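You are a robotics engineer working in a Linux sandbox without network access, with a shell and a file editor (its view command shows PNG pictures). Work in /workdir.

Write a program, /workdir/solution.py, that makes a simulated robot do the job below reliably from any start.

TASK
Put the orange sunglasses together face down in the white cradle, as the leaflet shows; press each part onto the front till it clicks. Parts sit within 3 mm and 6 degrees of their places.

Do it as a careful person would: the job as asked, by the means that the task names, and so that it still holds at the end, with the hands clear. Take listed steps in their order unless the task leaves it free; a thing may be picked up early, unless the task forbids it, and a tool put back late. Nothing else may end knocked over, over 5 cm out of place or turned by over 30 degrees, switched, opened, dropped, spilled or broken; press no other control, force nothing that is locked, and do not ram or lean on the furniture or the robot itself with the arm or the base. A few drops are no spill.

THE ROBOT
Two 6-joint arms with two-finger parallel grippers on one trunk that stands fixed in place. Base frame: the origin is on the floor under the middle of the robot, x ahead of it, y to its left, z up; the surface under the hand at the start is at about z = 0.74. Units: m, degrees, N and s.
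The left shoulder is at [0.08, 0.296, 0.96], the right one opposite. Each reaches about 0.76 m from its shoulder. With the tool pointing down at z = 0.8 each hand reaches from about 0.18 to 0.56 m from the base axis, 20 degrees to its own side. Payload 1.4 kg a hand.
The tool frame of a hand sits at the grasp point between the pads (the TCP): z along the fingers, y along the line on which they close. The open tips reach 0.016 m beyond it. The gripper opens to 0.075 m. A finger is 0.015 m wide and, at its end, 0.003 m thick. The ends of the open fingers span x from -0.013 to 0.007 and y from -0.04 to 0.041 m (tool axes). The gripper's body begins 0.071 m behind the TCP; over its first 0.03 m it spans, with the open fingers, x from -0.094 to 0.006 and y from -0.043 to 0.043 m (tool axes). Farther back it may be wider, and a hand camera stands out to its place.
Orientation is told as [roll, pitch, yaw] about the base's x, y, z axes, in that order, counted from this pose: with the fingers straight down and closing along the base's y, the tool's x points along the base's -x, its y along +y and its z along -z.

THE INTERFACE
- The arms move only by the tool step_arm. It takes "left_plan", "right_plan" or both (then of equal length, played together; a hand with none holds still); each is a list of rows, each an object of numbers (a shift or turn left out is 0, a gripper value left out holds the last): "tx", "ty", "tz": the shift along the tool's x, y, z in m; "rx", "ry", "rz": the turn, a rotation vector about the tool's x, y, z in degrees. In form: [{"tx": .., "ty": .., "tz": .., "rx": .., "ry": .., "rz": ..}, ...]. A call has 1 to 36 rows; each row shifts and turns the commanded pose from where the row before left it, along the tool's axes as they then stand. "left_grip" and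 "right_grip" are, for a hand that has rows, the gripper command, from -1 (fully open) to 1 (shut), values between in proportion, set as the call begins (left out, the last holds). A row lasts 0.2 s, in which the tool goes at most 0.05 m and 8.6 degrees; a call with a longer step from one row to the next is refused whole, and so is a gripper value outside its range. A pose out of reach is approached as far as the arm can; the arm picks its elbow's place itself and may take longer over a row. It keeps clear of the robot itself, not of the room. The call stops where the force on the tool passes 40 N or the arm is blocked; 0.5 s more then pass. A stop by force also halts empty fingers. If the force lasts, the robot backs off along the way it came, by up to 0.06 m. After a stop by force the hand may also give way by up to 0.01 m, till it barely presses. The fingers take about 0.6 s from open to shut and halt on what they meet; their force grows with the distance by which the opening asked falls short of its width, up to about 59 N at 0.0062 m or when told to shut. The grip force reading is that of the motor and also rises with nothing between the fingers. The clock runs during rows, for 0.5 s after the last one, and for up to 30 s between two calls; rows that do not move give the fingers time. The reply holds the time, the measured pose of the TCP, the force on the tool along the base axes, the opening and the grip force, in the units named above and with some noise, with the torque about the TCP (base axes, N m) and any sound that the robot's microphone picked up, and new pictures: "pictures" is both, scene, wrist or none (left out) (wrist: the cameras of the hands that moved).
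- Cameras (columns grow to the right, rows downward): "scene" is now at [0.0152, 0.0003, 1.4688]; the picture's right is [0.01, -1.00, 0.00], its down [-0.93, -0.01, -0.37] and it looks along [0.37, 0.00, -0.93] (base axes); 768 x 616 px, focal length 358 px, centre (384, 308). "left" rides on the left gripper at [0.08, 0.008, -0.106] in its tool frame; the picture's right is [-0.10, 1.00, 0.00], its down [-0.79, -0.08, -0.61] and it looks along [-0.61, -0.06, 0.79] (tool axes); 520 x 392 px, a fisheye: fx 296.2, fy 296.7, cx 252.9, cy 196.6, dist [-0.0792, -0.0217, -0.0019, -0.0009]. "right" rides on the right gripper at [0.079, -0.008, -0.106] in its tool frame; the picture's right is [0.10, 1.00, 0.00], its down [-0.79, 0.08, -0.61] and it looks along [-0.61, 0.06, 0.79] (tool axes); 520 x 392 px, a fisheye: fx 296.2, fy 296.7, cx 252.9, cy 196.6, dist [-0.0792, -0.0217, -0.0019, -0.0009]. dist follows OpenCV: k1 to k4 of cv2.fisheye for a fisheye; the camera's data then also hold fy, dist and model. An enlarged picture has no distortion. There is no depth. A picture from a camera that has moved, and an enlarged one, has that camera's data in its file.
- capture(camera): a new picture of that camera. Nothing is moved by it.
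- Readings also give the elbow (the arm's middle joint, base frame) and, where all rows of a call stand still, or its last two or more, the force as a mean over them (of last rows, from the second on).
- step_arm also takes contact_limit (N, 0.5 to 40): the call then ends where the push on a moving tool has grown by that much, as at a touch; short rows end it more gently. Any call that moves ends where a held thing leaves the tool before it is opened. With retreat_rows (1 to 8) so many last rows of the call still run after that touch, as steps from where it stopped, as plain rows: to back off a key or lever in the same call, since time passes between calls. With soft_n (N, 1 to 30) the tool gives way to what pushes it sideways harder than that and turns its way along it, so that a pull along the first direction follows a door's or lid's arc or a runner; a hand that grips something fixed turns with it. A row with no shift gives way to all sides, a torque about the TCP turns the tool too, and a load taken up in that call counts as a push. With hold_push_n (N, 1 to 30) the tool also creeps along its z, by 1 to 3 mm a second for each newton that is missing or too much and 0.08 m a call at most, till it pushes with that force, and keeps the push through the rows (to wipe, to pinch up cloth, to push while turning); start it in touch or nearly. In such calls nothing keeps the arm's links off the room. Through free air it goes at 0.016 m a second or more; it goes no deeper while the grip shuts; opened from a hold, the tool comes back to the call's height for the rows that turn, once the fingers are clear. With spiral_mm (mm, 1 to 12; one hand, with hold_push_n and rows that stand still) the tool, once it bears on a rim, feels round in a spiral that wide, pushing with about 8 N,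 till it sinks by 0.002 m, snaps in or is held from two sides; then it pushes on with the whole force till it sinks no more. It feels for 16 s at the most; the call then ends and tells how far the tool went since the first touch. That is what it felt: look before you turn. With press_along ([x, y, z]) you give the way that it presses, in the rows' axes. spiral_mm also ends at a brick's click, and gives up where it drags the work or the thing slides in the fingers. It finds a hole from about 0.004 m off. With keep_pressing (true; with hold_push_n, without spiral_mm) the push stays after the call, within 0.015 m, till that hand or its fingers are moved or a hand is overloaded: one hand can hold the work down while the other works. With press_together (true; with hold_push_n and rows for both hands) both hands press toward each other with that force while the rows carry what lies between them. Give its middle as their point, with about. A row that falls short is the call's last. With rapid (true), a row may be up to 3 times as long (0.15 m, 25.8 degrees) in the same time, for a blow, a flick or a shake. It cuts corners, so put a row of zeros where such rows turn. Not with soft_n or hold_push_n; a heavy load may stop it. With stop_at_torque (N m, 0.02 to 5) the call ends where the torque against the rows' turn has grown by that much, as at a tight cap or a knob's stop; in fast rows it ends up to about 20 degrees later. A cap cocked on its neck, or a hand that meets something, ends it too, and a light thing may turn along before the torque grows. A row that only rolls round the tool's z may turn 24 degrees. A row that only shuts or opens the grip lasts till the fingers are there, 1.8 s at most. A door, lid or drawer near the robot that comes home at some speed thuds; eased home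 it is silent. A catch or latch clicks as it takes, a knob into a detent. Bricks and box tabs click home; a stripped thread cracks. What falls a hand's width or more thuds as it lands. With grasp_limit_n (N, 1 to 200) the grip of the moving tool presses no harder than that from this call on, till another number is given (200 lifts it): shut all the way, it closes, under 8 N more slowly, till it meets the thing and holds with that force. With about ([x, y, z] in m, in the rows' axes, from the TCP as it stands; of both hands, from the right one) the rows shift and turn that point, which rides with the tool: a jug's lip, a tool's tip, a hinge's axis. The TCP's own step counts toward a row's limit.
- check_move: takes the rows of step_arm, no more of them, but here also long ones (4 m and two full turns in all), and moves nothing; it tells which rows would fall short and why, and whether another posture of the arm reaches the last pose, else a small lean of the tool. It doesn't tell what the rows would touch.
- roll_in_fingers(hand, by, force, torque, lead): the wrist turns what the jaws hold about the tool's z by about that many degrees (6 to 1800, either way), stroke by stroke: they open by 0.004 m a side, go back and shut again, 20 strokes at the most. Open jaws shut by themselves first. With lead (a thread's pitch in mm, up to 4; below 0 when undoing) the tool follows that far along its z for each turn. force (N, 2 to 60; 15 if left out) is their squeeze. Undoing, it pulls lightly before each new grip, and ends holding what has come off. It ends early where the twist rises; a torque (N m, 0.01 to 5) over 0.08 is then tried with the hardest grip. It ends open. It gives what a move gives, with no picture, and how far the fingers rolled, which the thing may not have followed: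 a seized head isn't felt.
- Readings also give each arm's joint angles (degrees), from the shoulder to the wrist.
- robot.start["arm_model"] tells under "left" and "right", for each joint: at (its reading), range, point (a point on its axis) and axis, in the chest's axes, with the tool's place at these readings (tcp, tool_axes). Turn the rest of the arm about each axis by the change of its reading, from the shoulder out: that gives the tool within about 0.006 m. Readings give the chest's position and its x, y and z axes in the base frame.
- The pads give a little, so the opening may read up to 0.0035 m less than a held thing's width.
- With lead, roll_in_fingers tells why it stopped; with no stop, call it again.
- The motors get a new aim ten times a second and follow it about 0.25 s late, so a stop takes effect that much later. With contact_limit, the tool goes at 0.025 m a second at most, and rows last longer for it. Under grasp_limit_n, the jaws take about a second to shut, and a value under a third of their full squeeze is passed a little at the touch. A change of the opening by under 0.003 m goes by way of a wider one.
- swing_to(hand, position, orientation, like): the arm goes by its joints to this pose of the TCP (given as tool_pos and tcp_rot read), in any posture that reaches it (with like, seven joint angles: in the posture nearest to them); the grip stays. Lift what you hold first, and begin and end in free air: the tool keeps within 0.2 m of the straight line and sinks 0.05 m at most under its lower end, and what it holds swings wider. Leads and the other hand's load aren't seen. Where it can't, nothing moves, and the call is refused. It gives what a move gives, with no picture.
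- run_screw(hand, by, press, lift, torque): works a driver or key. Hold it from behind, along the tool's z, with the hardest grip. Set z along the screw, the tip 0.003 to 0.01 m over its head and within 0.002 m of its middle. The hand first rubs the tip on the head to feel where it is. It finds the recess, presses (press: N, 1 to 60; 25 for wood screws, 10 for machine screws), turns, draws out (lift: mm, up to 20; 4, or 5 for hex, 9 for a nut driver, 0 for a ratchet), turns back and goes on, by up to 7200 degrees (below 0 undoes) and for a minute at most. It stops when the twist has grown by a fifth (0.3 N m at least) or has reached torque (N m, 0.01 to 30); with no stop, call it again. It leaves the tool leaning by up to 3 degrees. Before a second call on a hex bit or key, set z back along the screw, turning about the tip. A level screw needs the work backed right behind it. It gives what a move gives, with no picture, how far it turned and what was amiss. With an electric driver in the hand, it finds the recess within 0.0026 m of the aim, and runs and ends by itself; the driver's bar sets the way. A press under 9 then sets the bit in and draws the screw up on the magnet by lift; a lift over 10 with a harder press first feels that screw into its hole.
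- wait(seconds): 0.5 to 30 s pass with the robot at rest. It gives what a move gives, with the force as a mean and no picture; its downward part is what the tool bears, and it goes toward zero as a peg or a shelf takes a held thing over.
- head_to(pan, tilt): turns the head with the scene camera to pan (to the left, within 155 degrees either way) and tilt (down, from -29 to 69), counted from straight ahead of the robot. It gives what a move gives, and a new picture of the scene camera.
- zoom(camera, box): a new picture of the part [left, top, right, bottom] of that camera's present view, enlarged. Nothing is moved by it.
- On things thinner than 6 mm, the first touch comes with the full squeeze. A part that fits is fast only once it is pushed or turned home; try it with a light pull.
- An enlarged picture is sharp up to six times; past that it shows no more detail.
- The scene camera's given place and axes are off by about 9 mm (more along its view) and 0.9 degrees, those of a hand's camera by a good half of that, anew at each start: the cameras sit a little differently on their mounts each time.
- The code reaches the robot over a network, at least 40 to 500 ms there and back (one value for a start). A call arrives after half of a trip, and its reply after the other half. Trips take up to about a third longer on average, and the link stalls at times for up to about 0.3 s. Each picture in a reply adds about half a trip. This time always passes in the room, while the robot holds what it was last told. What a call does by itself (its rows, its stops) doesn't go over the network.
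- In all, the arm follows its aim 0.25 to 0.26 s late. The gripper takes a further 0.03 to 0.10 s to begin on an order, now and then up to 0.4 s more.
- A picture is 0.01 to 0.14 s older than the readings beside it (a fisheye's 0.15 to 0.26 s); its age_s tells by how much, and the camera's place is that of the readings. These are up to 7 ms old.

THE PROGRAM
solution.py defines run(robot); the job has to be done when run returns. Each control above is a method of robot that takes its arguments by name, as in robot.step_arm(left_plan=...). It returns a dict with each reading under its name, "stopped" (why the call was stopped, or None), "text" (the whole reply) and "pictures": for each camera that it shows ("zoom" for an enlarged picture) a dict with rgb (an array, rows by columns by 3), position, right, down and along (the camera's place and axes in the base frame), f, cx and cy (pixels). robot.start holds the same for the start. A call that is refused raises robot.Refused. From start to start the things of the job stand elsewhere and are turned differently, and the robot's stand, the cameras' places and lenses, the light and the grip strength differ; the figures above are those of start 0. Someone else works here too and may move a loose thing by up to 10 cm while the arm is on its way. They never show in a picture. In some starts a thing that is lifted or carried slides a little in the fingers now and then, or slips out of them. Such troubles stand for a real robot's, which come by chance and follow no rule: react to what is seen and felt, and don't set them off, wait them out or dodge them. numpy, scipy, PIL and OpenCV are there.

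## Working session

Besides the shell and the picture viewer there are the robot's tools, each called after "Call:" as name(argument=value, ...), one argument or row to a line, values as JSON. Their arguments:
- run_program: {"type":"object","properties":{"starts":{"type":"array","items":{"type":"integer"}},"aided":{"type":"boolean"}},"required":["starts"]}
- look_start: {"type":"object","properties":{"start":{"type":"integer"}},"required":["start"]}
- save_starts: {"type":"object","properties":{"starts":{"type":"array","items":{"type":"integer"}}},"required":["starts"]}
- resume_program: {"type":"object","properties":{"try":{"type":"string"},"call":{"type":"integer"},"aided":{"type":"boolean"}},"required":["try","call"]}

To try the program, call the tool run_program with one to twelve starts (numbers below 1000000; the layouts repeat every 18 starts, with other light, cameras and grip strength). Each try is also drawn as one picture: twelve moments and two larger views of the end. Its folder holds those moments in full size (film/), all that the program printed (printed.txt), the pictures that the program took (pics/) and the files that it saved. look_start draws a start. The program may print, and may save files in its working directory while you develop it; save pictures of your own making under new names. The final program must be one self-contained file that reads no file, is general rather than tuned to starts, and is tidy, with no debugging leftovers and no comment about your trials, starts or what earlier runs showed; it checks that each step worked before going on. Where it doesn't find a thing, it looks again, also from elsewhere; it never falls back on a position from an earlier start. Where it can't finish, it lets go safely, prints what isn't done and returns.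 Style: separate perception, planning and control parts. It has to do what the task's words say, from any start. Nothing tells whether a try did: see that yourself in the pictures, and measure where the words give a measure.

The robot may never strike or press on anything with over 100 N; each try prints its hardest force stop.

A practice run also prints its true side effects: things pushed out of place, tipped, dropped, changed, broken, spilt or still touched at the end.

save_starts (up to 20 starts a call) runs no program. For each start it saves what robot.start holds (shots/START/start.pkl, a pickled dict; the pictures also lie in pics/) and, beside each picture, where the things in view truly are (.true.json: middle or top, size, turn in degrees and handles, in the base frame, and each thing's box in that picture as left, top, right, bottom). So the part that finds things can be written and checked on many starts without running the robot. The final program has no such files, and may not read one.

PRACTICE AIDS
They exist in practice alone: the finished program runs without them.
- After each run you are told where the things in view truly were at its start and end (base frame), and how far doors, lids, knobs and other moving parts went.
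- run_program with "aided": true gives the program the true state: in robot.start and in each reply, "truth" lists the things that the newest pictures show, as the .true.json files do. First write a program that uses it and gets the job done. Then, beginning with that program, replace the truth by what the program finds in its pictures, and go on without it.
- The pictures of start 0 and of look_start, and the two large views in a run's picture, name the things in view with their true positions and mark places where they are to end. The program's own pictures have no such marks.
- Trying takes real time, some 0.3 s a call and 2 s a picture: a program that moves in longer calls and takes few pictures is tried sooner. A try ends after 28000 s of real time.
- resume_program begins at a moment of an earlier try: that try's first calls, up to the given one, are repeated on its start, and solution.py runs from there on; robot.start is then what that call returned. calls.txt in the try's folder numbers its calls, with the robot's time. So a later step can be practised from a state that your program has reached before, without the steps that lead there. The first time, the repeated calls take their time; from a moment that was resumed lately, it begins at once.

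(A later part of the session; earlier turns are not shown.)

```bash
cd /workdir && cat src/45_plan.py src/50_hand.py
```

```text
# ======================================================================================
# Planning: grips and routes
# ======================================================================================

DOWN = pose([[0, -1, 0], [-1, 0, 0], [0, 0, -1]])  # the tool over a part, its camera toward the part's -y
FINGER_CORNER = np.array([0.007, 0.0, 0.016])  # the lowest corner of a leaning fingertip
CLUTTER_Z = TABLE_Z + 0.04  # all but the temples and the leaflet lie under this height
LIFT, HIGH_LIFT = 0.028, 0.11
FULL_OPENING = 0.0752
STOP_COST = 18.0  # of setting a part down to grip it anew, in degrees of strain


class Step:
    """A part to put in (lengths given in millimetres).

    It has a seat on the front, a depth by which it goes in, a height at which it hangs free of
    all, and a move from its seat (as seen from the hand) after which it would stand on something
    firm, with the leeway that it has there.
    """

    def __init__(self, kind, seat, depth, hover, beside=None, leeway=1.5):
        self.kind, self.seat, self.beside = kind, shift(*np.array(seat) * MM), beside
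        self.depth, self.hover, self.leeway = depth * MM, hover * MM, leeway * MM
        self.name = {1: "right ", 0: "", -1: "left "}[np.sign(seat[0])] + kind.name


STEPS = [Step(FRONT, (0, 0, 0), WALL_Z, 7, turn("z", 5)),
         *[Step(LENS, (side * LENS_X, 0, LEDGE_Z), FACE_Z - LEDGE_Z, 14) for side in SIDES],
         Step(PAD, (0, 11.5, FACE_Z), PEG, 11, shift(0.004)),
         Step(BAR, (0, 26, FACE_Z), PEG, 16, shift(0, 0.007)),
         *[Step(TEMPLE, (-side * 67.5, 15, SOCKET_Z), TANG, 14, shift(-side * 0.005, -0.034, (WALL_Z - SOCKET_Z) * MM), 3)
           for side in SIDES]]


class Grip:
    """A way to hold a part: the tool's pose in the part's frame, and the openings (given in millimetres).

    The fingers lean away from the hand's camera, and may roll to one side. Not every grip leaves
    room to put the part in its seat; the others serve to fetch it.
    """

    def __init__(self, heading, lean, forward, height, width=0, clearance=0, roll=0, fits_seat=True, reach=45):
        self.heading, self.lean, self.slant = heading, lean, max(lean, -2 * lean) + 2 * abs(roll)
        self.fits_seat, self.reach = fits_seat and not roll and lean >= 0, reach * MM
        height += abs(roll) / 8 + max(0, -lean) / 5
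        self.width, self.opening = width * MM, (width + 2 * clearance) * MM
        self.tool = (turn("z", heading) @ shift(0, forward * MM, height * MM) @ DOWN
                     @ turn("x", roll) @ turn("y", -lean) @ shift(*-FINGER_CORNER))
        self.standoff = self.tool @ shift(z=-self.reach)


def grips_of(kind, lean):
    """The grips on a kind of part at one lean."""
    sin, cos = np.sin(np.radians(lean)), np.cos(np.radians(lean))
    rolls = (0,) if lean % 10 else (0, 12, -12)
    if kind is FRONT and 0 <= lean <= 25:  # by the bridge, through the rims
        return [Grip(heading, lean, 0.15 * lean - 7, 0.7, 21.5, 6) for heading in (0, 180)]
    if kind is LENS and lean <= 25:  # by its long edges, or by its ends
        return ([Grip(heading, lean, 0.1 * lean - 7.5, 1.2, 40.7, 6) for heading in (90, -90)]
                + [Grip(heading, lean, 0.1 * lean - 7.5, 1.2, 51.7, 6, fits_seat=False) for heading in (0, 180)])
    if kind is PAD and lean <= 40:  # by its body, short of the legs
        return ([Grip(0, lean, 9 * sin / cos - 4, 3.5, 12.9, 7, roll) for roll in rolls]
                + [Grip(180, lean, min(0.36 * lean - 13.5, -7), 3.5, 12.9, 8, roll) for roll in rolls])
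    if kind is BAR and lean <= 40:  # beside its middle, where the nose pad leaves room, or by an end
        return ([Grip(heading, lean, 9 + 9.5 * sin / cos, 3.5, 9, 7) for heading in (90, -90)]
                + [Grip(heading, lean, -26, 3.5, 9, 7, roll, False) for heading in (90, -90) for roll in rolls]
                + [Grip(heading, lean, 28, 3.5, 9, 7, 0, False) for heading in (90, -90) if lean <= 10])
    if kind is TEMPLE and lean >= 10:  # as low as its hook allows
        return [Grip(0, lean, 8 * sin - 7 * cos, 74 - 7 * sin - 8 * cos, 5, 13, reach=85)]
    return []


class Load:
    """A part in the fingers: its pose in the tool's frame, how it was taken, and the opening that holds it."""

    def __init__(self, kind, place, grip, width):
        self.kind, self.place, self.grip, self.width = kind, place, grip, width
        self.gauged = False  # whether a touch has shown how far it reaches out of the fingers

    def squared(self):
        """The pose with the part's flat sides laid against the pads."""
        if self.kind in (FRONT, LENS):
            return self.place
        ideal, pinch = inverse(self.grip.tool), self.grip.tool @ shift(*FINGER_CORNER)
        off = to_twist(shift(*-FINGER_CORNER) @ self.place @ pinch) * [1, 0, 1, 0, 1, 0]
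        return shift(*FINGER_CORNER) @ from_twist(off) @ shift(*-FINGER_CORNER) @ ideal

    def slack(self, slide, swivel):
        """How the part may move, along and about its own axes: flat sides keep lying against the pads."""
        if self.kind in (FRONT, LENS):
            return np.r_[slide, swivel, swivel, 0.05]
        if self.kind is TEMPLE:  # a swivel looks like a slide, and is told from it by touch
            return np.array([0.001, 0.0002, 0.002, 0.002, 0.015, 0.005])
        across = np.abs(self.grip.tool[:3, 1]) > 0.7
        return np.r_[np.where(across, 0.001, slide), np.where(across, swivel, [0.015, 0.015, 0.03])]

    def raise_foot(self, rise, camera):
        """Corrects the pose along a camera's ray, so that the part rises. A temple swivels between the pads."""
        ray = unit(self.place[:3, 3] - camera[:3, 3])
        by = ray * rise / (ray @ self.place[:3, 2])
        swivel = (by @ self.place[:3, 1]) / self.grip.tool[2, 3] * (self.kind is TEMPLE)
        self.place = shift(*by) @ self.place @ turn("x", np.degrees(swivel))

    def box(self):
        points = apply(self.place, self.kind.whole.points)
        return np.array([points.min(0), points.max(0)])


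def hand_boxes(opening):
    """Boxes round the fingertips, the fingers, the body, the wrist and the camera (tool frame)."""
    half = opening / 2
    return [np.array(box) for box in (
        [[-0.015, -half - 0.005, 0.005], [0.008, half + 0.005, 0.016]],
        [[-0.035, -half - 0.010, -0.015], [0.008, half + 0.010, 0.005]],
        [[-0.054, -half - 0.018, -0.035], [0.008, half + 0.018, -0.015]],
        [[-0.075, -half - 0.027, -0.065], [0.008, half + 0.027, -0.035]],
        [[-0.096, -0.046, -0.280], [0.012, 0.046, -0.065]],
        [[0.012, -0.025, -0.135], [0.105, 0.025, -0.088]])]


def corners_at(tools, boxes):
    """For each pose of the tool, where the corners of its boxes are."""
    corners = np.array([[x, y, z] for box in boxes for x in box[:, 0] for y in box[:, 1] for z in box[:, 2]])
    return corners @ tools[:, :3, :3].transpose(0, 2, 1) + tools[:, None, :3, 3]


def leaflet_points(foot):
    across, up = np.meshgrid(np.linspace(-0.5, 0.5, 22), np.linspace(0, 1, 15))
    points = np.stack([across * LEAFLET_WIDTH, up * LEAFLET_DEPTH / 2, up * LEAFLET_HEIGHT], -1)
    return apply(foot, points.reshape(-1, 3))


def gap_to(obstacles, tools, boxes):
    """For each pose of the tool, the least distance from its boxes to the obstacles' points."""
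    gaps = np.ones(len(tools))
    if len(obstacles):
        local = ((obstacles[None] - tools[:, None, :3, 3]) @ tools[:, :3, :3]).astype(np.float32)
        for low, high in np.float32(boxes):
            outside = np.maximum(np.maximum(low - local, local - high), 0)
            gaps = np.minimum(gaps, np.sqrt(np.einsum("tpc,tpc->tp", outside, outside).min(1)))
    return gaps


def clears_body(chain, angles, boxes):
    """For each posture, whether the boxes keep off the plate that the arms stand on, and off the shoulders."""
    x, y, z = np.moveaxis(corners_at(chain.forward(angles, as_read=True)[0], boxes), -1, 0)
    plate = (x < 0.168) & (z < 0.848)
    shoulder = (np.hypot(np.maximum(x - 0.08, 0), np.abs(y) - 0.296) < 0.056 - 0.25 * np.abs(z - 0.965)) & (z < 1.04)
    return ~np.any(plate | shoulder, 1)


def is_blinded(tools):
    """For each pose of the tool, whether the top of that plate lies between its camera and its fingertips."""
    sight = np.linspace([0.08, 0, -0.106], [0.025, 0, 0.03], 12)
    x, _, z = np.moveaxis(corners_at(tools, np.stack([sight, sight], 1)), -1, 0)
    return np.any((x < 0.172) & (z < 0.882), 1)


def height_to_spare(tools, boxes):
    """How far the boxes keep over the low things, but for a cone round each end of the way."""
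    paths = corners_at(tools, boxes)
    floor = np.full(paths.shape[:2], CLUTTER_Z + 0.012)
    for end in (paths[0], paths[-1]):
        away = np.linalg.norm(paths[..., :2] - end[:, :2], axis=2)
        floor = np.minimum(floor, end[:, 2] - 0.003 + 1.2 * np.maximum(away - 0.015, 0))
    return (paths[..., 2] - floor).min()


def between(postures, step):
    """Postures along straight lines through the given ones, at most step degrees apart."""
    legs = [np.linspace(a, b, int(np.abs(b - a).max() / step) + 2)[1:] for a, b in zip(postures, postures[1:])]
    return np.vstack([postures[0], *legs])


def plan_route(chain, start, goal, boxes, obstacles):
    """The lowest way from one posture to another that keeps clear of everything, or None."""
    def detour(part, shoulder, elbow):
        return np.clip(start + part * (goal - start) + [0, -shoulder, elbow, shoulder - elbow, 0, 0], *chain.limits)

    routes = [[start, goal]] + [[start, detour(ease, shoulder, elbow), detour(1 - ease, shoulder, elbow), goal]
                                for shoulder, elbow in DETOURS for ease in (0.15, 0.0)]
    ends = gap_to(obstacles, chain.forward([start, goal])[0], boxes)
    for wanted in (0.03, 0.012):
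        for route in routes:
            postures = between(route, 2.0)
            tools = chain.forward(postures)[0]
            from_ends = np.linalg.norm(tools[:, None, :3, 3] - tools[[0, -1], :3, 3], axis=2)
            needed = np.minimum(wanted, (0.7 * ends + 0.3 * from_ends).min(1))
            if (height_to_spare(tools, boxes) >= 0 and np.all(gap_to(obstacles, tools, boxes) >= needed)
                    and np.all(clears_body(chain, postures, boxes) | (from_ends.min(1) < 0.02))):
                return route
    return None


DETOURS = sorted(((shoulder, elbow) for shoulder in (2, 5, 8, 12, 18, 26, 36, 48) for elbow in (-12, 0, 10, 22, 36, 52)),
                 key=lambda item: item[0] + 0.3 * abs(item[1] - 0.5 * item[0]))


def strain_of(chain, tools, opening, obstacles):
    """How awkward each pose of the tool is for the arm, in degrees; infinite where it won't do.

    A nearly straight elbow counts as awkward, as the arm then stops less exactly.
    """
    flat = tools.reshape(-1, 4, 4)
    angles, reached = chain.solve(flat)
    spare = np.minimum(angles - chain.limits[0], chain.limits[1] - angles).min(1)
    strain = np.maximum(0, 8 - spare) + 0.7 * np.maximum(0, EASY_ELBOW_BEND - angles[:, 2]) + 100 * is_blinded(flat)
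    boxes = hand_boxes(opening)
    if reached.any():
        reached[reached] = (gap_to(obstacles, flat[reached], boxes) > 0.01) & clears_body(chain, angles[reached], boxes)
    return np.where(reached, strain, np.inf).reshape(tools.shape[:-2])


def crowding(clutter, tools, opening):
    """For each pose of the tool, how deep the low things reach into the wedge of its fingers."""
    x, y, z = np.moveaxis((clutter[None] - tools[:, None, :3, 3]) @ tools[:, :3, :3], -1, 0)
    back = FINGER_CORNER[2] - z
    depths = [back, 0.007 - x, 0.73 * (x + 0.004 + 0.94 * back), opening / 2 + 0.003 + 0.27 * back - np.abs(y)]
    return np.max(np.min(depths, 0) + 0.003, 1, initial=0)


class Transfer:
    """A hand and a grip that take a part from its source to its seat, or to a stop on the way."""

    def __init__(self, hand, grip, source, stop, cost):
        self.hand, self.grip, self.source, self.stop, self.cost = hand, grip, source, stop, cost


def easiest_transfer(hands, kind, source, seat, stops, obstacles, clutter, failed):
    """The first of the easiest series of up to three transfers, or None. What keeps failing is shunned."""
    grips = [grip for lean in range(-15, 60, 5) for grip in grips_of(kind, lean)]
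    flips = [turn("z", flip) for flip in range(0, 360, kind.period)]
    places = np.array([[place @ flip for flip in flips] for place in (source, seat, *stops)])
    tools = places[:, :, None] @ np.array([grip.tool for grip in grips])
    tools = np.stack([tools, raised(tools, LIFT), tools @ shift(z=-grips[0].reach)])
    strains = np.array([strain_of(hand.chain, tools, grips[0].opening, obstacles).max(0) for hand in hands])
    strains += [0.5 * grip.slant for grip in grips]  # by hand, place, flip and grip
    crowded = crowding(clutter, tools[0, 0].reshape(-1, 4, 4), grips[0].opening).reshape(len(flips), -1)
    strains[:, 0] += np.minimum(crowded / MM * 8, 100)
    strains[:, 0] += [[[25 * sum(tried.hand is hand and tried.grip.heading == grip.heading for tried in failed[1:])
                        for grip in grips]] for hand in hands]
    strains[:, 1] = np.where([grip.fits_seat for grip in grips], 2.5 * strains[:, 1], np.inf)
    costs = 0.4 * (strains.min(2)[:, :, None] + strains[:, None, :, 0])  # by hand, from, to and grip
    legs = costs.min((0, 3))
    onward = legs[:, 1] + STOP_COST
    onward = np.minimum(onward, (legs + onward).min(1) + STOP_COST)
    onward[:2] = np.inf, 0
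    totals = costs[:, 0] + onward[:, None]
    hand, stop, grip = np.unravel_index(np.argmin(totals), totals.shape)
    if not np.isfinite(totals.min()):
        return None
    return Transfer(hands[hand], grips[grip], places[0, np.argmin(strains[hand, 0, :, grip])],
                    None if stop == 1 else places[stop, 0], totals.min())


def plan_transfer(hands, kind, source, seat, spots, obstacles, clutter, failed):
    """The way to take a part to its seat: directly if that is easy, else by a free spot of the table."""
    direct = easiest_transfer(hands, kind, source, seat, [], obstacles, clutter, failed)
    if direct and direct.cost < STOP_COST + 5 or kind is TEMPLE:
        return direct
    stops = [shift(*spot) @ turn("z", yaw) @ shift(*-kind.shape.middle[:2])
             for spot in spots for yaw in range(0, kind.period, 30)]
    return easiest_transfer(hands, kind, source, seat, stops, obstacles, clutter, failed)


def plan_viewpoint(chain, point, obstacles, headings=(0, 25, -25, 50, -50, 90, -90)):
    """A pose of the tool from which its camera sees a point past the open fingertips, or None."""
    outward = point[:2] - chain.points[0, :2]
    bearing = np.degrees(np.arctan2(outward[1], outward[0]))
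    tools = np.array([shift(*point) @ turn("z", bearing - 90 + heading) @ DOWN @ turn("y", -lean) @ shift(-0.01, 0, -back)
                      for lean in range(0, 45, 10) for back in (0.085, 0.135, 0.185) for heading in headings])
    usable = strain_of(chain, tools, FULL_OPENING + 0.03, obstacles) < 100
    return tools[np.argmax(usable)] if usable.any() else None


def plan_touch(hands, front, opening, obstacles):
    """The hand and the pose of its tool that most easily set a fingertip on each lens, or None."""
    grips = [Grip(0, lean, -5, LEDGE_Z + 4) for lean in range(0, 45, 5)]
    tools = np.array([front @ grip.tool for grip in grips])
    strains = np.array([strain_of(hand.chain, np.stack([tools, raised(tools, HIGH_LIFT)]), opening, obstacles).max(0)
                        for hand in hands]) + [0.5 * grip.slant for grip in grips]
    hand, grip = np.unravel_index(np.argmin(strains), strains.shape)
    return (hands[hand], tools[grip]) if np.isfinite(strains.min()) else None

# ======================================================================================
# Control: one arm with its gripper
# ======================================================================================

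STILL = {"tz": 0.0}
SWING = np.array([1.4, 0, 0, 0, 1.4, 1.4])  # takes up the play and friction of the joints that a lift leaves alone
TOUCH_LAG, TOUCH_FORCE = 0.002, 6.0  # a tool that trails its aim so far, or bears so much, rests on something


class Trouble(Exception):
    """A step did not work out; the job looks again and retries."""


class Unseen(Trouble):
    """The cradle was not made out in a picture."""


class Link:
    """Passes calls on to the robot, and counts the parts that it hears click in and pop out."""

    def __init__(self, robot):
        self.robot, self.start, self.clicks, self.pops = robot, robot.start, 0, 0

    @property
    def fastened(self):
        return self.clicks - self.pops

    def __getattr__(self, name):
        def call(**arguments):
            try:
                reply = getattr(self.robot, name)(**arguments)
            except self.robot.Refused as refusal:
                raise Trouble(f"{name} was refused: {refusal}") from refusal
            heard = " ".join(line for line in reply["text"].splitlines() if line.startswith("heard"))
            self.clicks += heard.count("snap") + heard.count("click")
            self.pops += heard.count("pop")
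            if 'pop' in heard: note('POP')
            return reply

        return call


def row_between(start, end):
    step = inverse(start) @ end
    return dict(zip(("tx", "ty", "tz", "rx", "ry", "rz"),
                    map(float, np.r_[step[:3, 3], np.degrees(rotation_vector(step))])))


def rows_between(start, end, step):
    """Rows along a straight line, each at most step metres long."""
    twist = to_twist(inverse(start) @ end)
    count = int(max(np.linalg.norm(twist[:3]) / step, np.linalg.norm(twist[3:]) / (3 * step))) + 1
    places = [start @ from_twist(twist * part) for part in np.linspace(0, 1, count + 1)]
    return [row_between(a, b) for a, b in zip(places, places[1:])]


class Hand:
    """Moves one tool. Poses are true ones, as far as the chain's errors are known."""

    def __init__(self, robot, side):
        self.robot, self.side = robot, side
        self.chain = Chain(robot.start, side)
        self.reply = robot.start
        self.eye = Eye(robot, self)
        self.load = None
        self.bound_for = None  # after a descent, where the tool would read if nothing held it back

    def reading(self, name):
        return self.reply[f"{self.side}_{name}"]

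    @property
    def angles(self):
        return np.array(self.reading("joint angles"))[JOINTS]

    @property
    def opening(self):
        return self.reading("opening")

    @property
    def read_tool(self):
        rotation = Rotation.from_euler("xyz", self.reading("tcp_rot"), degrees=True).as_matrix()
        return pose(rotation @ np.diag([-1.0, 1.0, -1.0]), self.reading("tool_pos"))

    @property
    def tool(self):
        return self.chain.correction(self.angles) @ self.read_tool

    @property
    def tip_height(self):
        half = self.opening / 2 + 0.002
        return apply(self.tool, [[x, y, 0.016] for x in (-0.004, 0.007) for y in (-half, half)])[:, 2].min()

    @property
    def origin(self):
        """The pose, as read, from which the next rows count."""
        return self.read_tool if self.bound_for is None else self.bound_for

    @property
    def lag(self):
        return self.read_tool[2, 3] - self.origin[2, 3]

    def as_read(self, goal):
        return inverse(self.chain.correction(self.chain.solve(goal)[0])) @ goal

    def play(self, rows, opening=None, **options):
        """Runs rows; it is trouble if the robot stops them or the load gets lost."""
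        if opening is not None:
            options[f"{self.side}_grip"] = float(np.clip(1 - 2 * opening / FULL_OPENING, -1, 1))
        if any(row is not STILL for row in rows):
            self.bound_for = None
        for first in range(0, len(rows), 36):
            self.reply = self.robot.step_arm(**{f"{self.side}_plan": rows[first:first + 36]}, **options)
            if self.load and self.opening < max(self.load.width - 0.003, 0.4 * self.load.width):
                lost, self.load = self.load, None
                raise Trouble(f"the {lost.kind.name} slipped out of the fingers")
            if "out of reach" in self.reply["text"]:
                raise Trouble(f"the {self.side} hand fell short")
            if self.reply["stopped"]:
                raise Trouble(f"the {self.side} hand was stopped: {self.reply['stopped']}")

    def follow(self, route, opening=None):
        """Goes through postures."""
        tools = self.chain.forward(between(route, 3.5), as_read=True)[0]
        rows = [row for a, b in zip(tools, tools[1:]) for row in rows_between(a, b, 0.045)]
        self.play(rows + [STILL] * 2, opening)

    def glide(self, goal, step=0.008):
        """Goes along a straight line."""
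        self.play(rows_between(self.origin, self.as_read(goal), step) + [STILL] * 2)

    def swoop(self, aim, run_up, way=UP, step=0.004):
        """Comes in on a pose briskly and from the same side in every joint, so that friction repeats."""
        top = shift(*way * run_up) @ aim
        angles = self.chain.solve(top)[0]
        here, aside = self.chain.forward(np.vstack([angles, angles + SWING]), as_read=True)[0]
        start, top, end = self.origin, self.as_read(top), self.as_read(aim)
        aside = top @ inverse(here) @ aside
        out = shift(*way * max(0.0, way @ (top - start)[:3, 3])) @ start
        self.play(rows_between(start, out, 0.012) + rows_between(out, aside, 0.02) + [STILL]
                  + rows_between(aside, top, 0.02) + [STILL]
                  + rows_between(top, end, step) + [STILL] * 2)
        short = (self.read_tool - end)[2, 3]
        if short > TOUCH_LAG and self.reading("ft_force")[2] > TOUCH_FORCE:
            self.bound_for = raised(self.read_tool, -short)

    def aim_for(self, goal, gain):
        """A pose that makes up for that part of the present miss of a goal."""
        return self.tool @ from_twist(gain * to_twist(inverse(self.tool) @ goal))

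    def is_at(self, goal, sideways=0.0016, in_height=0.0016):
        miss = (self.tool - goal)[:3, 3]
        return np.linalg.norm(miss[:2]) < sideways and abs(miss[2]) < in_height

    def settle(self, goal):
        """Comes down on a goal till the readings agree with it."""
        for gain in (1.0, 1.0, 0.7, 0.6):
            self.swoop(self.aim_for(goal, gain), 0.014)
            if self.is_at(goal):
                break

    def push(self, motion):
        """Goes on by a small motion in the base frame. What holds the tool back is pressed the harder for it."""
        start = self.origin
        sent = self.chain.correction(self.angles) @ start
        end = self.as_read(motion @ sent) @ inverse(self.as_read(sent)) @ start
        self.play(rows_between(start, end, 0.0025) + [STILL] * 2)
        self.bound_for = end

    def descend(self, distance):
        self.push(shift(z=-distance))

    def land(self, gap):
        """Goes down till it rests on what is thought to lie so far below; tells whether it does."""
        for distance in [gap + 0.0035] + [0.0025] * 6:
            self.descend(distance)
            note('land', round(self.lag * 1e3, 1), self.reading('ft_force'))
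            if self.lag > TOUCH_LAG:
                return True
        return False

    def press(self, force, travel):
        """Presses down ever harder till something clicks, or the force or the travel is used up; tells which."""
        floor, clicks = self.read_tool[2, 3] - travel, self.robot.clicks
        while (self.robot.clicks == clicks and self.reading("ft_force")[2] < force and self.lag < force / 1200
               and self.read_tool[2, 3] > floor):
            self.descend(0.004)
            note('press', round(self.lag * 1e3, 1), self.reading('ft_force'), self.robot.clicks - clicks)
        return self.robot.clicks > clicks

    def shut(self, force):
        self.play([STILL] * 8, 0.0, grasp_limit_n=force)

    def open_to(self, opening):
        self.play([STILL] * 4, opening)

    def release(self):
        """Takes the pressure off, lets go of the load and draws back."""
        if self.lag > TOUCH_LAG:
            self.glide(self.tool)
        load, self.load = self.load, None
        self.open_to(load.width + (0.02 if load.kind is TEMPLE else 0.007))
        self.glide(self.tool @ shift(z=-load.grip.reach) if load.kind is TEMPLE else raised(self.tool, LIFT))
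```

```bash
cd /workdir && sed -n 1,270p src/60_job.py
```

```text
# ======================================================================================
# Control: getting about over the table
# ======================================================================================

MOST_SLIDES = 4
ASKEW = 0.0017  # a front that lies so far off rests on the cradle's wall


class Bench:
    """The hands and the table, with what is known to stand on it."""

    def __init__(self, robot):
        self.hands = [Hand(robot, side) for side in ("left", "right")]
        self.parks = {hand: hand.chain.solve(shift(0.22, side * 0.5, 0.96) @ turn("z", -90) @ DOWN)[0][0]
                      for hand, side in zip(self.hands, SIDES)}
        self.scene = Scene(robot)
        self.work = None
        self.loose_temples = []
        self.busy = None  # the hand that is out over the table

    def obstacles(self, but=None):
        """Points on the tall things."""
        temples = self.loose_temples + [self.work.place_of(step) for step in self.work.done if step.kind is TEMPLE]
        clouds = [apply(place, TEMPLE.shape.points[::20]) for place in temples
                  if but is None or np.linalg.norm(place[:3, 3] - but[:3, 3]) > 0.03]
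        return np.vstack([leaflet_points(self.scene.leaflet), *clouds])

    def move(self, hand, angles, opening=None):
        boxes = hand_boxes(max(opening or 0, hand.opening)) + ([hand.load.box()] if hand.load else [])
        route = plan_route(hand.chain, hand.angles, angles, boxes, self.obstacles())
        if route is None:
            raise Trouble(f"the {hand.side} hand has no free way")
        hand.follow(route, opening)

    def park(self):
        if self.busy:
            self.move(self.busy, self.parks[self.busy])
            self.busy = None

    def travel(self, hand, goal, opening=None):
        if self.busy is not hand:
            self.park()
        self.busy = hand
        self.move(hand, hand.chain.solve(goal)[0][0], opening)

    def view(self, hand, point):
        viewpoint = plan_viewpoint(hand.chain, point, self.obstacles())
        if viewpoint is None:
            raise Trouble(f"the {hand.side} hand has no place to look from")
        self.travel(hand, viewpoint, FULL_OPENING)

    def view_work(self, hand):
        self.view(hand, self.work.cradle[:3, 3])

    def look_round(self, first=0):
        """Clears the view and looks at the table with the head in one pose after another."""
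        self.park()
        for pan, tilt in np.roll(HEAD_POSES, -first, 0).tolist():
            self.scene.look(pan, tilt)
            yield self.scene

    def calibrate(self, hand):
        """Looks at the fingers against bare table, in one place after another."""
        for tries, point in enumerate(self.scene.free_spots(0.055, 3) + [self.work.cradle[:3, 3]]):
            with suppress(Trouble):
                self.view(hand, point)
                sights = []
                for opening in (FULL_OPENING, 0.038, 0.012):
                    hand.open_to(opening)
                    sights.append(hand.eye.finger_sight())
                if hand.eye.calibrate(sights, 0.85 - 0.08 * tries):
                    return
        raise Trouble(f"the {hand.side} camera doesn't make out its fingers")

    def survey(self):
        """Learns where the fixed and the tall things are, and how the arms and cameras err."""
        for hand in self.hands:
            hand.follow([hand.angles, self.parks[hand]])
        cradles = []
        for scene in self.look_round():
            cradles = cradles or scene.find(CRADLE)
            self.loose_temples = max(self.loose_temples, scene.find(TEMPLE, 2), key=len)
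            if cradles and scene.leaflet is not None and len(self.loose_temples) == 2:
                break
        if not cradles or self.scene.leaflet is None:
            raise Trouble("the cradle or the leaflet is not to be seen")
        self.work = Work(cradles[0])
        note('cradle', pw(self.work.cradle))
        for hand in self.hands[::-1]:
            self.calibrate(hand)
            self.view_work(hand)
            hand.eye.balance_colours()
            seen = [hand.eye.locate_work(self.work, span, tilt) for span, tilt in ((0.05, 0.06), (0.012, 0.03))]
            if seen[-1] is None:
                raise Trouble(f"the {hand.side} camera doesn't find the cradle")
            note('cradle', pw(seen[-1]), np.round(hand.chain.errors * np.r_[[57.3] * 6, 1e3, 1e3], 1))

    def recentre(self, hand):
        """Checks that the work lies between the cradle's walls, and slides it back if it doesn't."""
        for tries in range(MOST_SLIDES + 1):
            self.view_work(hand)
            seen = any(hand.eye.locate_work(self.work, span) is not None for span in (0.012, 0.03))
            note('check', tw(self.work.play)[[0, 1, 5]], seen)
            if seen and self.work.offset() < ASKEW:
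                return
            if seen and tries < MOST_SLIDES:
                self.slide_work()
            hand = self.busy if seen else self.hands[self.hands[0] is hand]
        raise Trouble("the front isn't seen to lie between the cradle's walls")

    def slide_work(self):
        """Sets a fingertip on each lens and steers the work toward the middle of the cradle."""
        work, opening = self.work, 0.036
        planned = plan_touch(self.hands, work.cradle @ work.play, opening, self.obstacles())
        if planned is None:
            raise Trouble("the lenses are out of reach")
        hand, touch = planned
        self.travel(hand, raised(touch, HIGH_LIFT), opening)
        hand.glide(raised(touch, LIFT))
        hand.settle(raised(touch, 0.007))
        hand.land(hand.tool[2, 3] - touch[2, 3])
        for _ in range(7):
            if hand.eye.locate_work(work) is None or work.offset() < 0.0008:
                break
            if hand.lag < TOUCH_LAG + 0.001:
                hand.descend(0.0015)
            hand.push(work.cradle @ inverse(work.play) @ inverse(work.cradle))
            note('slide', tw(work.play)[[0, 1, 5]], round(hand.lag * 1e3, 1), hand.reading('ft_force')[2])
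        hand.glide(raised(hand.tool, HIGH_LIFT))

    def find_loose(self, kind, failures):
        """The pose of the next part of a kind. After a failure it may lie askew in the cradle."""
        def ignore(point):
            fitted = [middle_of(kind, self.work.place_of(step)) for step in self.work.done if step.kind is kind]
            return self.scene.in_line(point, fitted) or self.work.holds(point) and not failures

        def wanted(kind):
            return sum(step.kind is kind for step in STEPS if step not in self.work.done)

        for looks, scene in enumerate(self.look_round(failures // 2)):
            found = scene.find(kind, wanted(kind), ignore, 4 + 2 * looks)
            if kind is TEMPLE:
                self.loose_temples = found or self.loose_temples
            elif not all(scene.shows(TEMPLE, place) for place in self.loose_temples):
                self.loose_temples = scene.find(TEMPLE, wanted(TEMPLE), self.work.holds) or self.loose_temples
                note('temples moved', [pw(place) for place in self.loose_temples])
            note('found', [pw(place) for place in found])
            if found:
                return max(found, key=lambda place: (self.work.holds(place[:3, 3]), place[1, 3]))
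        raise Trouble(f"no {kind.name} is to be seen")


# ======================================================================================
# Control: handling one part
# ======================================================================================

GRIP_FORCE, TEMPLE_GRIP_FORCE, PRESS_FORCE = 40, 55, 24
RUN_UP_TOP, MOUTH = 0.026, 0.0025  # heights over a seat and over its rim
FIRST_DEPTH = 0.0065  # a part is sent no deeper till it is seen to have gone in
FLEX = 0.0005  # how the hand gives way to a touch
LEADS = {FRONT: 0.0004, TEMPLE: -0.0004}  # an upright hand drifts back as it sinks, a leaning one skids ahead
DEEPEST_GRIP = 0.0036  # of a flat part, beyond the plan
GRIP_TOLERANCES = {FRONT: (0.002, 0.001), LENS: (0.002, 0.001), PAD: (0.0016, 0.0016), BAR: (0.0016, 0.0016),
                   TEMPLE: (0.0022, 0.0025)}  # sideways and in height
NUDGES = [(0, 0), (0, 0), (0, 1), (0, -1), (0, 0), (1, 0), (-1, 0), (0, 2), (0, -2)]  # millimetres


class Handling:
    """One hand taking one part to its seat."""

    def __init__(self, bench, step, transfer):
        self.bench, self.work, self.step, self.kind = bench, bench.work, step, step.kind
        self.hand, self.grip, self.source = transfer.hand, transfer.grip, transfer.source
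        self.seat = self.work.place_of(step)  # as the hand last saw it
        self.clicks_before = self.hand.robot.clicks
        self.taken_from = None  # the arm's posture and the part's pose, as read, when it was gripped

    # ---- taking it up and putting it down

    def locate(self, span, yaws=(0,)):
        """Sees the part anew where it stands."""
        seen = self.hand.eye.locate(self.kind, self.source, span, yaws)
        if seen is None:
            raise Trouble(f"the {self.kind.name} is not where it was")
        note('seen', tw(inverse(seen @ self.grip.tool) @ self.hand.tool))
        self.source = seen if is_tilted(seen) else raised(levelled(seen), seen[2, 3])
        return seen

    def spot(self):
        """Finds the part from the standoff, at whichever height it turns out to rest."""
        guess, yaws = self.source, (0,) if self.kind is TEMPLE else (-8, -4, 0, 4, 8)
        heights = [self.seat[2, 3]] if self.work.holds(guess[:3, 3]) else self.kind.rests
        heights = heights + [guess[2, 3]] * int(is_tilted(guess))
        for height in sorted(heights, key=lambda rest: abs(rest - guess[2, 3])):
            self.source = self.bench.scene.at_height(self.kind, guess, height)
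            with suppress(Trouble):
                return self.locate(0.025, yaws)
        raise Trouble(f"the {self.kind.name} is not where it was")

    def sound(self):
        """Touches the table round a part that is too small to show its height."""
        hand = self.hand
        if not hand.land(hand.tip_height - TABLE_Z - 0.002):
            raise Trouble("the fingers don't reach the table")
        self.source = raised(levelled(self.source), hand.tip_height + FLEX)
        note('sounded', round((self.source[2, 3] - TABLE_Z) * 1e3, 1))
        return self.locate(0.006)

    def straddle(self):
        """Brings the open fingers round the part; gives its pose."""
        hand, grip, upright = self.hand, self.grip, self.kind is TEMPLE
        self.bench.travel(hand, self.source @ grip.standoff, grip.opening)
        place = self.spot()
        hand.settle(place @ grip.standoff if upright else raised(place @ grip.tool, 0.015))
        place = self.locate(0.006)
        if self.kind is PAD and not self.work.holds(place[:3, 3]):
            hand.swoop(raised(place @ grip.tool, 0.002), 0.026)
            place = self.sound()
        for _ in range(3):
            goal = place @ grip.tool
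            hand.swoop(goal, *((grip.reach, -goal[:3, 2], 0.008) if upright else (0.028,)))
            place = self.locate(0.004)
            if hand.is_at(place @ grip.tool, *GRIP_TOLERANCES[self.kind]):
                break
        return place

    def grasp(self):
        hand = self.hand
        place = self.straddle()
        hand.shut(TEMPLE_GRIP_FORCE if self.kind is TEMPLE else GRIP_FORCE)
        if abs(hand.opening + 0.0007 - self.grip.width) > 0.0035:
            raise Trouble(f"the fingers missed the {self.kind.name}")
        hand.load = Load(self.kind, inverse(hand.tool) @ place, self.grip, hand.opening)
        self.taken_from = hand.angles, hand.read_tool @ hand.load.place
        hand.load.place = hand.load.squared()

    def pick(self):
        self.grasp()
        self.bench.loose_temples = [other for other in self.bench.loose_temples if self.kind is not TEMPLE
                                    or np.linalg.norm((other - self.source)[:3, 3]) > 0.04]
        self.hand.glide(raised(self.hand.tool, LIFT))
        if is_tilted(self.source):
            self.follow_load(swivel=0.1, least=0.0)
        else:
            self.follow_load((0.002, 0.002, 0.002 if self.kind is LENS else 0.0005), 0.015, 0.0)

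    def follow_load(self, slide=(0.002, 0.002, 0.002), swivel=0.04, least=0.001):
        """Looks at the part in the fingers, and takes its new pose if it has slid by more than the least."""
        load, eye = self.hand.load, self.hand.eye
        fit = eye.measure_load(load, slide, swivel)
        before, after = (apply(inverse(eye.mount) @ place, self.kind.shape.points) for place in (load.place, fit.place))
        slid = np.linalg.norm(unit(after) * np.linalg.norm(before, axis=1)[:, None] - before, axis=1).mean()
        note('load', round(fit.support, 2), round(slid * 1e3, 1), load.width, tw(inverse(load.place) @ fit.place), tw(load.grip.tool @ fit.place))
        if fit.support < 0.5:
            raise Trouble(f"the {self.kind.name} doesn't sit in the fingers as it should")
        if self.kind is TEMPLE:
            slide, load.place = (inverse(load.place) @ fit.place)[2, 3], fit.place
            if load.gauged:  # light touches swivel it, but don't slide it
                load.raise_foot(-slide, eye.mount)
        elif slid >= least:
            load.place, load.gauged = fit.place, False

    def set_down(self, place):
        hand = self.hand
        self.bench.travel(hand, raised(place @ inverse(hand.load.place), LIFT))
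        hand.settle(raised(place @ inverse(hand.load.place), 0.006 + TANG * MM * (self.kind is TEMPLE)))
        hand.land(self.hand.tool[2, 3] - (place @ inverse(hand.load.place))[2, 3])
        hand.release()
```

```bash
cd /workdir && sed -n 271,520p src/60_job.py; cat dev/brief.py
```

```text
    def give_up(self):
        """Puts back what is still held and loose, or else draws the open fingers out of the way."""
        hand = self.hand
        hand.play([STILL] * 2)
        if hand.load and self.clicked():
            hand.release()
        elif hand.load:
            angles, place = self.taken_from
            hand.glide(raised(hand.tool, LIFT))
            self.set_down(hand.chain.correction(angles) @ place)
        else:
            hand.open_to(max(hand.opening, self.grip.opening))
            hand.glide(hand.tool @ shift(z=-self.grip.reach))

    # ---- putting it in

    def see_front(self, span=0.012):
        front = self.hand.eye.locate_work(self.work, span)
        if front is None:
            raise Unseen("the cradle is not to be seen")
        self.seat = front @ self.step.seat

    def look(self, offset=np.eye(4)):
        """Sees the seat anew; gives the pose of the load relative to a place that is offset from it."""
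        self.see_front()
        lies = inverse(self.seat @ offset) @ self.hand.tool @ self.hand.load.place
        note('look', tw(lies), *self.hand.eye.swells, tw(self.work.play)[[0, 1, 5]], self.hand.reading('ft_force')[2], 'TOUCH' * int(self.hand.lag > 0))
        return lies

    def miss(self, lies):
        """How far sideways the ends of the load are from where they should be."""
        ends = np.outer(SIDES, [0.7 * self.kind.shape.points[:, 0].max(), 0, 0])
        return np.linalg.norm((apply(lies, ends) - ends)[:, :2], axis=1).max()

    def hover(self, offset, gap, tolerance, rehearsed):
        """Brings the load to hang a gap over the rim, moved by an offset from its seat; gives its height."""
        hand, step = self.hand, self.step
        height = step.depth + gap if rehearsed else max(step.hover, step.depth + gap)
        aim = self.seat @ offset @ inverse(hand.load.place)
        for looks in range(8):
            hand.swoop(raised(aim, height), RUN_UP_TOP - height)
            lies = self.look(offset)
            miss, low = self.miss(lies), height < step.depth + gap + 0.0015
            if self.clicked() or low and miss < tolerance * (1 + looks / 5) and abs(lies[2, 3] - height) < gap:
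                break
            goal = raised(self.seat @ offset @ inverse(hand.load.place), height)
            aim = raised(hand.aim_for(goal, 1.0 if miss > 0.0012 else 0.65), -height)
            if miss < 0.002:
                height = step.depth + gap
        return lies[2, 3]

    def gauge(self):
        """Stands the load on something firm beside its seat.

        A picture tells badly how far away a small thing is, which would put it off sideways as much as in
        height. Standing, its height is known, so its pose can be set right along the camera's ray.
        """
        hand, step = self.hand, self.step
        facing = turn("z", self.grip.heading)
        beside = facing @ step.beside @ inverse(facing)
        height = self.hover(beside, 0.0045, step.leeway, False)
        if not hand.land(height - hand.lag - step.depth):
            raise Trouble(f"the {self.kind.name} touches nothing")
        if self.kind is TEMPLE:
            self.follow_load()
        self.set_standing(self.look(beside))
        if self.kind is TEMPLE:
            hand.glide(raised(hand.tool, LIFT))
            self.follow_load()

    def set_standing(self, lies):
        """Corrects the load's pose, which was seen to lie so while it stood at the height of the rim."""
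        load = self.hand.load
        load.raise_foot(np.clip(self.step.depth - lies[2, 3], -0.015, 0.015), self.hand.eye.mount)
        load.gauged = True
        note('gauged', round((self.step.depth - lies[2, 3]) * 1e3, 1))

    def clicked(self):
        return self.hand.robot.clicks > self.clicks_before

    def insert(self):
        """Lowers the load into its seat and lets go."""
        hand, step = self.hand, self.step
        self.bench.travel(hand, raised(self.seat @ inverse(hand.load.place), LIFT))
        lead, span = shift(y=LEADS.get(self.kind, 0.0)), 0.012
        for tries, nudge in enumerate(NUDGES):
            self.follow_load()
            if self.kind in (FRONT, LENS) and (self.grip.tool @ hand.load.place)[2, 3] > DEEPEST_GRIP:
                raise Trouble(f"the fingertips stand out under the {self.kind.name}")
            try:
                if span:
                    self.see_front(span)
                if step.beside is not None and (not hand.load.gauged or tries == len(NUDGES) // 2):
                    self.gauge()
                height = self.hover(lead @ shift(*np.array(nudge) * MM), MOUTH, 0.0005, hand.load.gauged or tries > 0)
                entered, span = self.clicked() or self.lower(height), None
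            except Unseen:
                note('note', 'unseen')
                entered, span = self.clicked(), 0.03
            if entered:
                return hand.release()
            hand.glide(raised(hand.tool, LIFT + (self.seat - hand.tool @ hand.load.place)[2, 3] + step.depth))
        raise Trouble(f"the {self.kind.name} doesn't go in")

    def lower(self, height):
        """Takes the load down from a height, and presses it if it is a temple; tells whether it may be let go."""
        hand, depth = self.hand, self.step.depth
        hand.descend(max(0.001, height - hand.lag - depth + min(depth + 0.001, FIRST_DEPTH)))
        note('down', round(hand.lag * 1e3, 1), hand.reading('ft_force'), 'clicks', int(self.clicked()), 'elbow', hand.angles[2])
        if self.kind is LENS or self.clicked():
            return True
        lies = self.look()
        height = apply(lies, self.kind.shape.points * [1, 1, 0])[:, 2].max()
        if self.kind is FRONT:  # fingertips that reach the floor may hold it up, over its place
            floored = hand.tip_height < self.seat[2, 3] + 0.0008 and self.miss(lies) < 0.0008
            return floored or height < 0.65 * depth
        if height > max(0.65 * depth, depth - 0.0025):
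            if hand.lag > TOUCH_LAG and lies[2, 3] > depth + 0.0003:
                self.set_standing(lies)
            return False
        if self.kind is TEMPLE:
            hand.load.gauged = False
            return hand.press(PRESS_FORCE, height + 0.003)
        return True

    def press_home(self, step):
        """Presses on the middle of a fitted part with the shut fingertips, which can't lever it off again."""
        hand = self.hand
        hand.open_to(0.0)
        with suppress(Unseen):
            self.see_front()
        top = step.kind.shape.points[:, 2].max() / MM + 0.6
        touch = self.seat @ inverse(self.step.seat) @ step.seat @ Grip(self.grip.heading, self.grip.lean, -5, top).tool
        clicks = hand.robot.clicks
        hand.settle(raised(touch, 0.009))
        hand.descend(hand.tool[2, 3] - touch[2, 3] + 0.002)
        note('finger', round(hand.lag * 1e3, 1), hand.reading('ft_force'), hand.robot.clicks - clicks)
        if hand.robot.clicks == clicks:
            hand.press(PRESS_FORCE, step.depth + 0.004)
        hand.glide(raised(hand.tool, LIFT))

    def press_temple(self):
        self.source = self.seat
        self.grasp()
        self.hand.press(PRESS_FORCE, TANG * MM)
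        self.hand.release()

    def secure(self):
        """Presses the part, and if need be those before it, till as many are clicked in as are fitted."""
        robot = self.hand.robot
        fitted = [self.step] + self.work.done[:0:-1]
        for step in [self.step] if self.kind is TEMPLE else fitted + [self.step]:
            if robot.fastened < len(fitted):
                self.press_temple() if self.kind is TEMPLE else self.press_home(step)
        if not self.clicked():
            raise Trouble(f"the {self.step.name} didn't click")

    def check_front(self, strict):
        """Makes sure that the front lies within the walls of the cradle."""
        self.bench.view_work(self.hand)
        fits = self.hand.eye.inspect_front(self.work)
        if fits is None:
            raise Trouble("the cradle is not to be seen")
        flat, leaning = fits
        note('front', round(flat.support, 2), tw(flat.place), round(leaning.support, 2), tw(leaning.place))
        off, lean = np.abs(flat.place[:2, 3]).max(), tilt_of(leaning.place)
        if off > (0.0014 if strict else 0.0025) or lean > (3.5 if strict else 5) or flat.support < (0.72 if strict else 0.5):
            raise Trouble("the front lies on the cradle's wall")
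        self.work.play = levelled(flat.place)


# ======================================================================================
# Control: the job
# ======================================================================================

MOST_FAILURES, MOST_STOPS = 5, 3


class Job:
    """Takes the leaflet's steps one by one, checking each."""

    def __init__(self, robot):
        self.robot = Link(robot)
        self.bench = Bench(self.robot)

    def plan(self, step, source, failed, may_stop):
        bench, kind = self.bench, step.kind
        spots = bench.scene.free_spots(0.03 + np.abs(kind.shape.points[:, :2]).max()) if may_stop else []
        transfer = plan_transfer(bench.hands, kind, source, bench.work.place_of(step), spots,
                                 bench.obstacles(source), bench.scene.clutter(kind, source), failed)
        if transfer is None:
            raise Trouble(f"the {kind.name} is out of reach")
        note('==', step.name, transfer.hand.side, 'lean', transfer.grip.lean, 'heading', transfer.grip.heading, 'cost', round(transfer.cost), transfer.stop is not None and pw(transfer.stop))
        return transfer

    def carry_out(self, step):
        failures, stops, failed, source = 0, 0, [], None
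        fastened = self.robot.fastened
        while self.robot.fastened <= fastened:
            handling = None
            try:
                if source is None:
                    source = self.bench.find_loose(step.kind, failures)
                transfer = self.plan(step, source, failed, stops < MOST_STOPS + failures)
                handling = Handling(self.bench, step, transfer)
                handling.pick()
                if transfer.stop is not None:
                    handling.set_down(transfer.stop)
                    source, stops, failed = transfer.stop, stops + 1, []
                    continue
                handling.insert()
                if step.kind is FRONT:
                    return handling.check_front(strict=failures < 2)
                return handling.secure()
            except Trouble as trouble:
                note('TROUBLE', trouble)
                source, failures = None, failures + 1
                if handling:
                    failed.append(handling)
                    with suppress(Trouble):
                        handling.give_up()
                if failures == MOST_FAILURES and self.robot.fastened <= fastened:
                    raise

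    def do(self):
        bench, undone = self.bench, list(STEPS)
        try:
            bench.survey()
            for step in STEPS:
                self.carry_out(step)
                bench.work.done.append(undone.pop(0))
                if step.kind is BAR:
                    with suppress(Trouble):
                        bench.recentre(bench.busy)
            bench.recentre(bench.busy)
            if self.robot.fastened < len(STEPS) - 1:
                print("A part popped out and was not heard to click in again.")
        except Trouble as trouble:
            print(f"Stopped, as {trouble}. Not fitted: {', '.join(step.name for step in undone) or 'nothing'}.")
        with suppress(Trouble):
            bench.park()


def run(robot):
    Job(robot).do()
import sys,re,glob
for run in sys.argv[1:]:
  for d in sorted(glob.glob(f'/workdir/runs/{run}*')):
    print('\n#####',d.split('/')[-1],end='');n=0
    for l in open(d+'/log.txt').read().splitlines():
        m=re.match(r'\[(\d+) f(\d+) p(\d+)\] (\S+) ?(.*)',l)
        if not m: print('\n  ',l[:150],end='');continue
        c,f,p,t,r=m.groups();br=re.findall(r'\[([^\]]*)\]',r)
        if t=='look': n+=1;last=br[0].split();continue
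        if n: print(f'{n}x({",".join(last[:3])})',end=' ');n=0
        if t=='==': print(f'\n [{c} f{f}]',re.sub(r'lean |heading |cost |False| tilt.*','',r),end=': ')
        elif t=='load': print(f'L({",".join(br[-1].split()[:3])})' if float(r.split()[1])>=1 or first else '',end=' ');first=False
        elif t=='seen': first=True;print('s',end='')
        elif t=='gauged': print('G'+r,end=' ')
        elif t=='sounded': print('S'+r,end=' ')
        elif t=='down': print('D'+r.split()[0]+'!'*int(re.search(r'clicks (\d)',r).group(1)),end=' ')
        elif t in('press','finger'): print(t[0].upper()+str(round(float(br[0].split(',')[2])))+'!'*int(r.split()[-1]),end=' ')
        elif t=='front': print('front',br[0].split()[:2],end=' ')
        elif t=='TROUBLE': print(f'** [{c} f{f}]',r[:60],end=' ')
        elif t in('temples','note','check','POP','slide'): print(t,r[:120],end=' ')
print()
```

Call:
run_program(
  starts=[31,32,34],
)

```text
start 31: the program ran to its end; ended at 639 s after 314 calls; force stops 0; side effects: none; picture: runs/030_start31/film.png
truly, at the start (base frame, m): frame front middle [0.519, 0.207, 0.771], turned -80.0 degrees; sun lens middle [0.361, 0.191, 0.766], turned -127.0 degrees; sun lens middle [0.306, 0.119, 0.766], turned -127.0 degrees; nose pad middle [0.345, -0.06, 0.746], turned -49.0 degrees; brow bar middle [0.661, -0.301, 0.746], turned 27.0 degrees; temple arm middle [0.492, -0.185, 0.82], turned -100.0 degrees; temple arm middle [0.481, -0.244, 0.82], turned -100.0 degrees; lens holder middle [0.334, 0.155, 0.752], turned -127.0 degrees; frame rest middle [0.516, 0.207, 0.752], turned -80.0 degrees; temple holder middle [0.495, -0.216, 0.75], turned -100.0 degrees; leaflet middle [0.746, 0.123, 0.873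], turned -85.0 degrees
truly, at the end (base frame, m): frame front middle [0.461, 0.001, 0.769], turned -90.0 degrees; sun lens middle [0.458, -0.034, 0.767], turned 89.0 degrees; sun lens middle [0.458, 0.035, 0.767], turned -91.0 degrees; nose pad middle [0.463, 0.001, 0.773], turned -89.0 degrees; brow bar middle [0.484, 0.001, 0.773], turned 90.0 degrees; temple arm middle [0.463, 0.068, 0.836], turned -91.0 degrees; temple arm middle [0.464, -0.067, 0.836], turned -90.0 degrees; head block middle [0.417, 0.75, 0.766], turned -90.0 degrees; temple bar middle [0.485, 0.73, 0.748], turned -90.0 degrees; tier beam middle [0.362, 0.829, 0.752], turned -90.0 degrees; lens holder middle [0.334, 0.155, 0.752], turned -127.0 degrees; temple holder middle [0.488, -0.215, 0.75], turned -104.0 degrees; temple bar middle [0.539, 0.73, 0.748], turned -90.0 degrees

start 32: the program ran to its end; ended at 637 s after 309 calls; force stops 0; side effects: none; picture: runs/030_start32/film.png
truly, at the start (base frame, m): frame front middle [0.463, 0.416, 0.771], turned -102.0 degrees; sun lens middle [0.278, 0.355, 0.766], turned -56.0 degrees; sun lens middle [0.327, 0.28, 0.766], turned -56.0 degrees; nose pad middle [0.254, 0.066, 0.746], turned -107.0 degrees; brow bar middle [0.3, -0.073, 0.746], turned 141.0 degrees; temple arm middle [0.445, -0.052, 0.82], turned -99.0 degrees; temple arm middle [0.436, -0.112, 0.82], turned -99.0 degrees; lens holder middle [0.302, 0.318, 0.752], turned -56.0 degrees; frame rest middle [0.461, 0.417, 0.752], turned -102.0 degrees; temple holder middle [0.45, -0.083, 0.75], turned -99.0 degrees
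truly, at the end (base frame, m): frame front middle [0.409, 0.15, 0.769], turned -90.0 degrees; sun lens middle [0.406, 0.115, 0.767], turned 91.0 degrees; sun lens middle [0.406, 0.184, 0.767], turned 90.0 degrees; nose pad middle [0.411, 0.15, 0.773], turned -90.0 degrees; brow bar middle [0.432, 0.15, 0.773], turned -90.0 degrees; temple arm middle [0.412, 0.217, 0.836], turned -90.0 degrees; temple arm middle [0.412, 0.082, 0.836], turned -89.0 degrees; lens holder middle [0.303, 0.317, 0.752], turned -56.0 degrees; frame rest middle [0.461, 0.417, 0.752], turned -102.0 degrees

start 34: the program ran to its end; ended at 683 s after 328 calls; force stops 0; side effects: none; picture: runs/030_start34/film.png
truly, at the start (base frame, m): frame front middle [0.507, 0.356, 0.771], turned -59.0 degrees; sun lens middle [0.325, 0.368, 0.766], turned -111.0 degrees; sun lens middle [0.292, 0.284, 0.766], turned -111.0 degrees; nose pad middle [0.473, 0.143, 0.746], turned 61.0 degrees; brow bar middle [0.302, 0.058, 0.746], turned -105.0 degrees; temple arm middle [0.34, -0.064, 0.82], turned -53.0 degrees; temple arm middle [0.376, -0.112, 0.82], turned -53.0 degrees; lens holder middle [0.308, 0.326, 0.752], turned -111.0 degrees; frame rest middle [0.505, 0.354, 0.752], turned -59.0 degrees; temple holder middle [0.365, -0.083, 0.75], turned -53.0 degrees
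truly, at the end (base frame, m): frame front middle [0.411, 0.101, 0.769], turned -90.0 degrees; sun lens middle [0.408, 0.066, 0.767], turned 91.0 degrees; sun lens middle [0.407, 0.135, 0.767], turned 89.0 degrees; nose pad middle [0.413, 0.101, 0.773], turned -89.0 degrees; brow bar middle [0.434, 0.101, 0.773], turned -90.0 degrees; temple arm middle [0.413, 0.168, 0.836], turned -89.0 degrees; temple arm middle [0.414, 0.034, 0.836], turned -90.0 degrees; lens holder middle [0.308, 0.326, 0.752], turned -111.0 degrees; frame rest middle [0.505, 0.354, 0.752], turned -59.0 degrees
```

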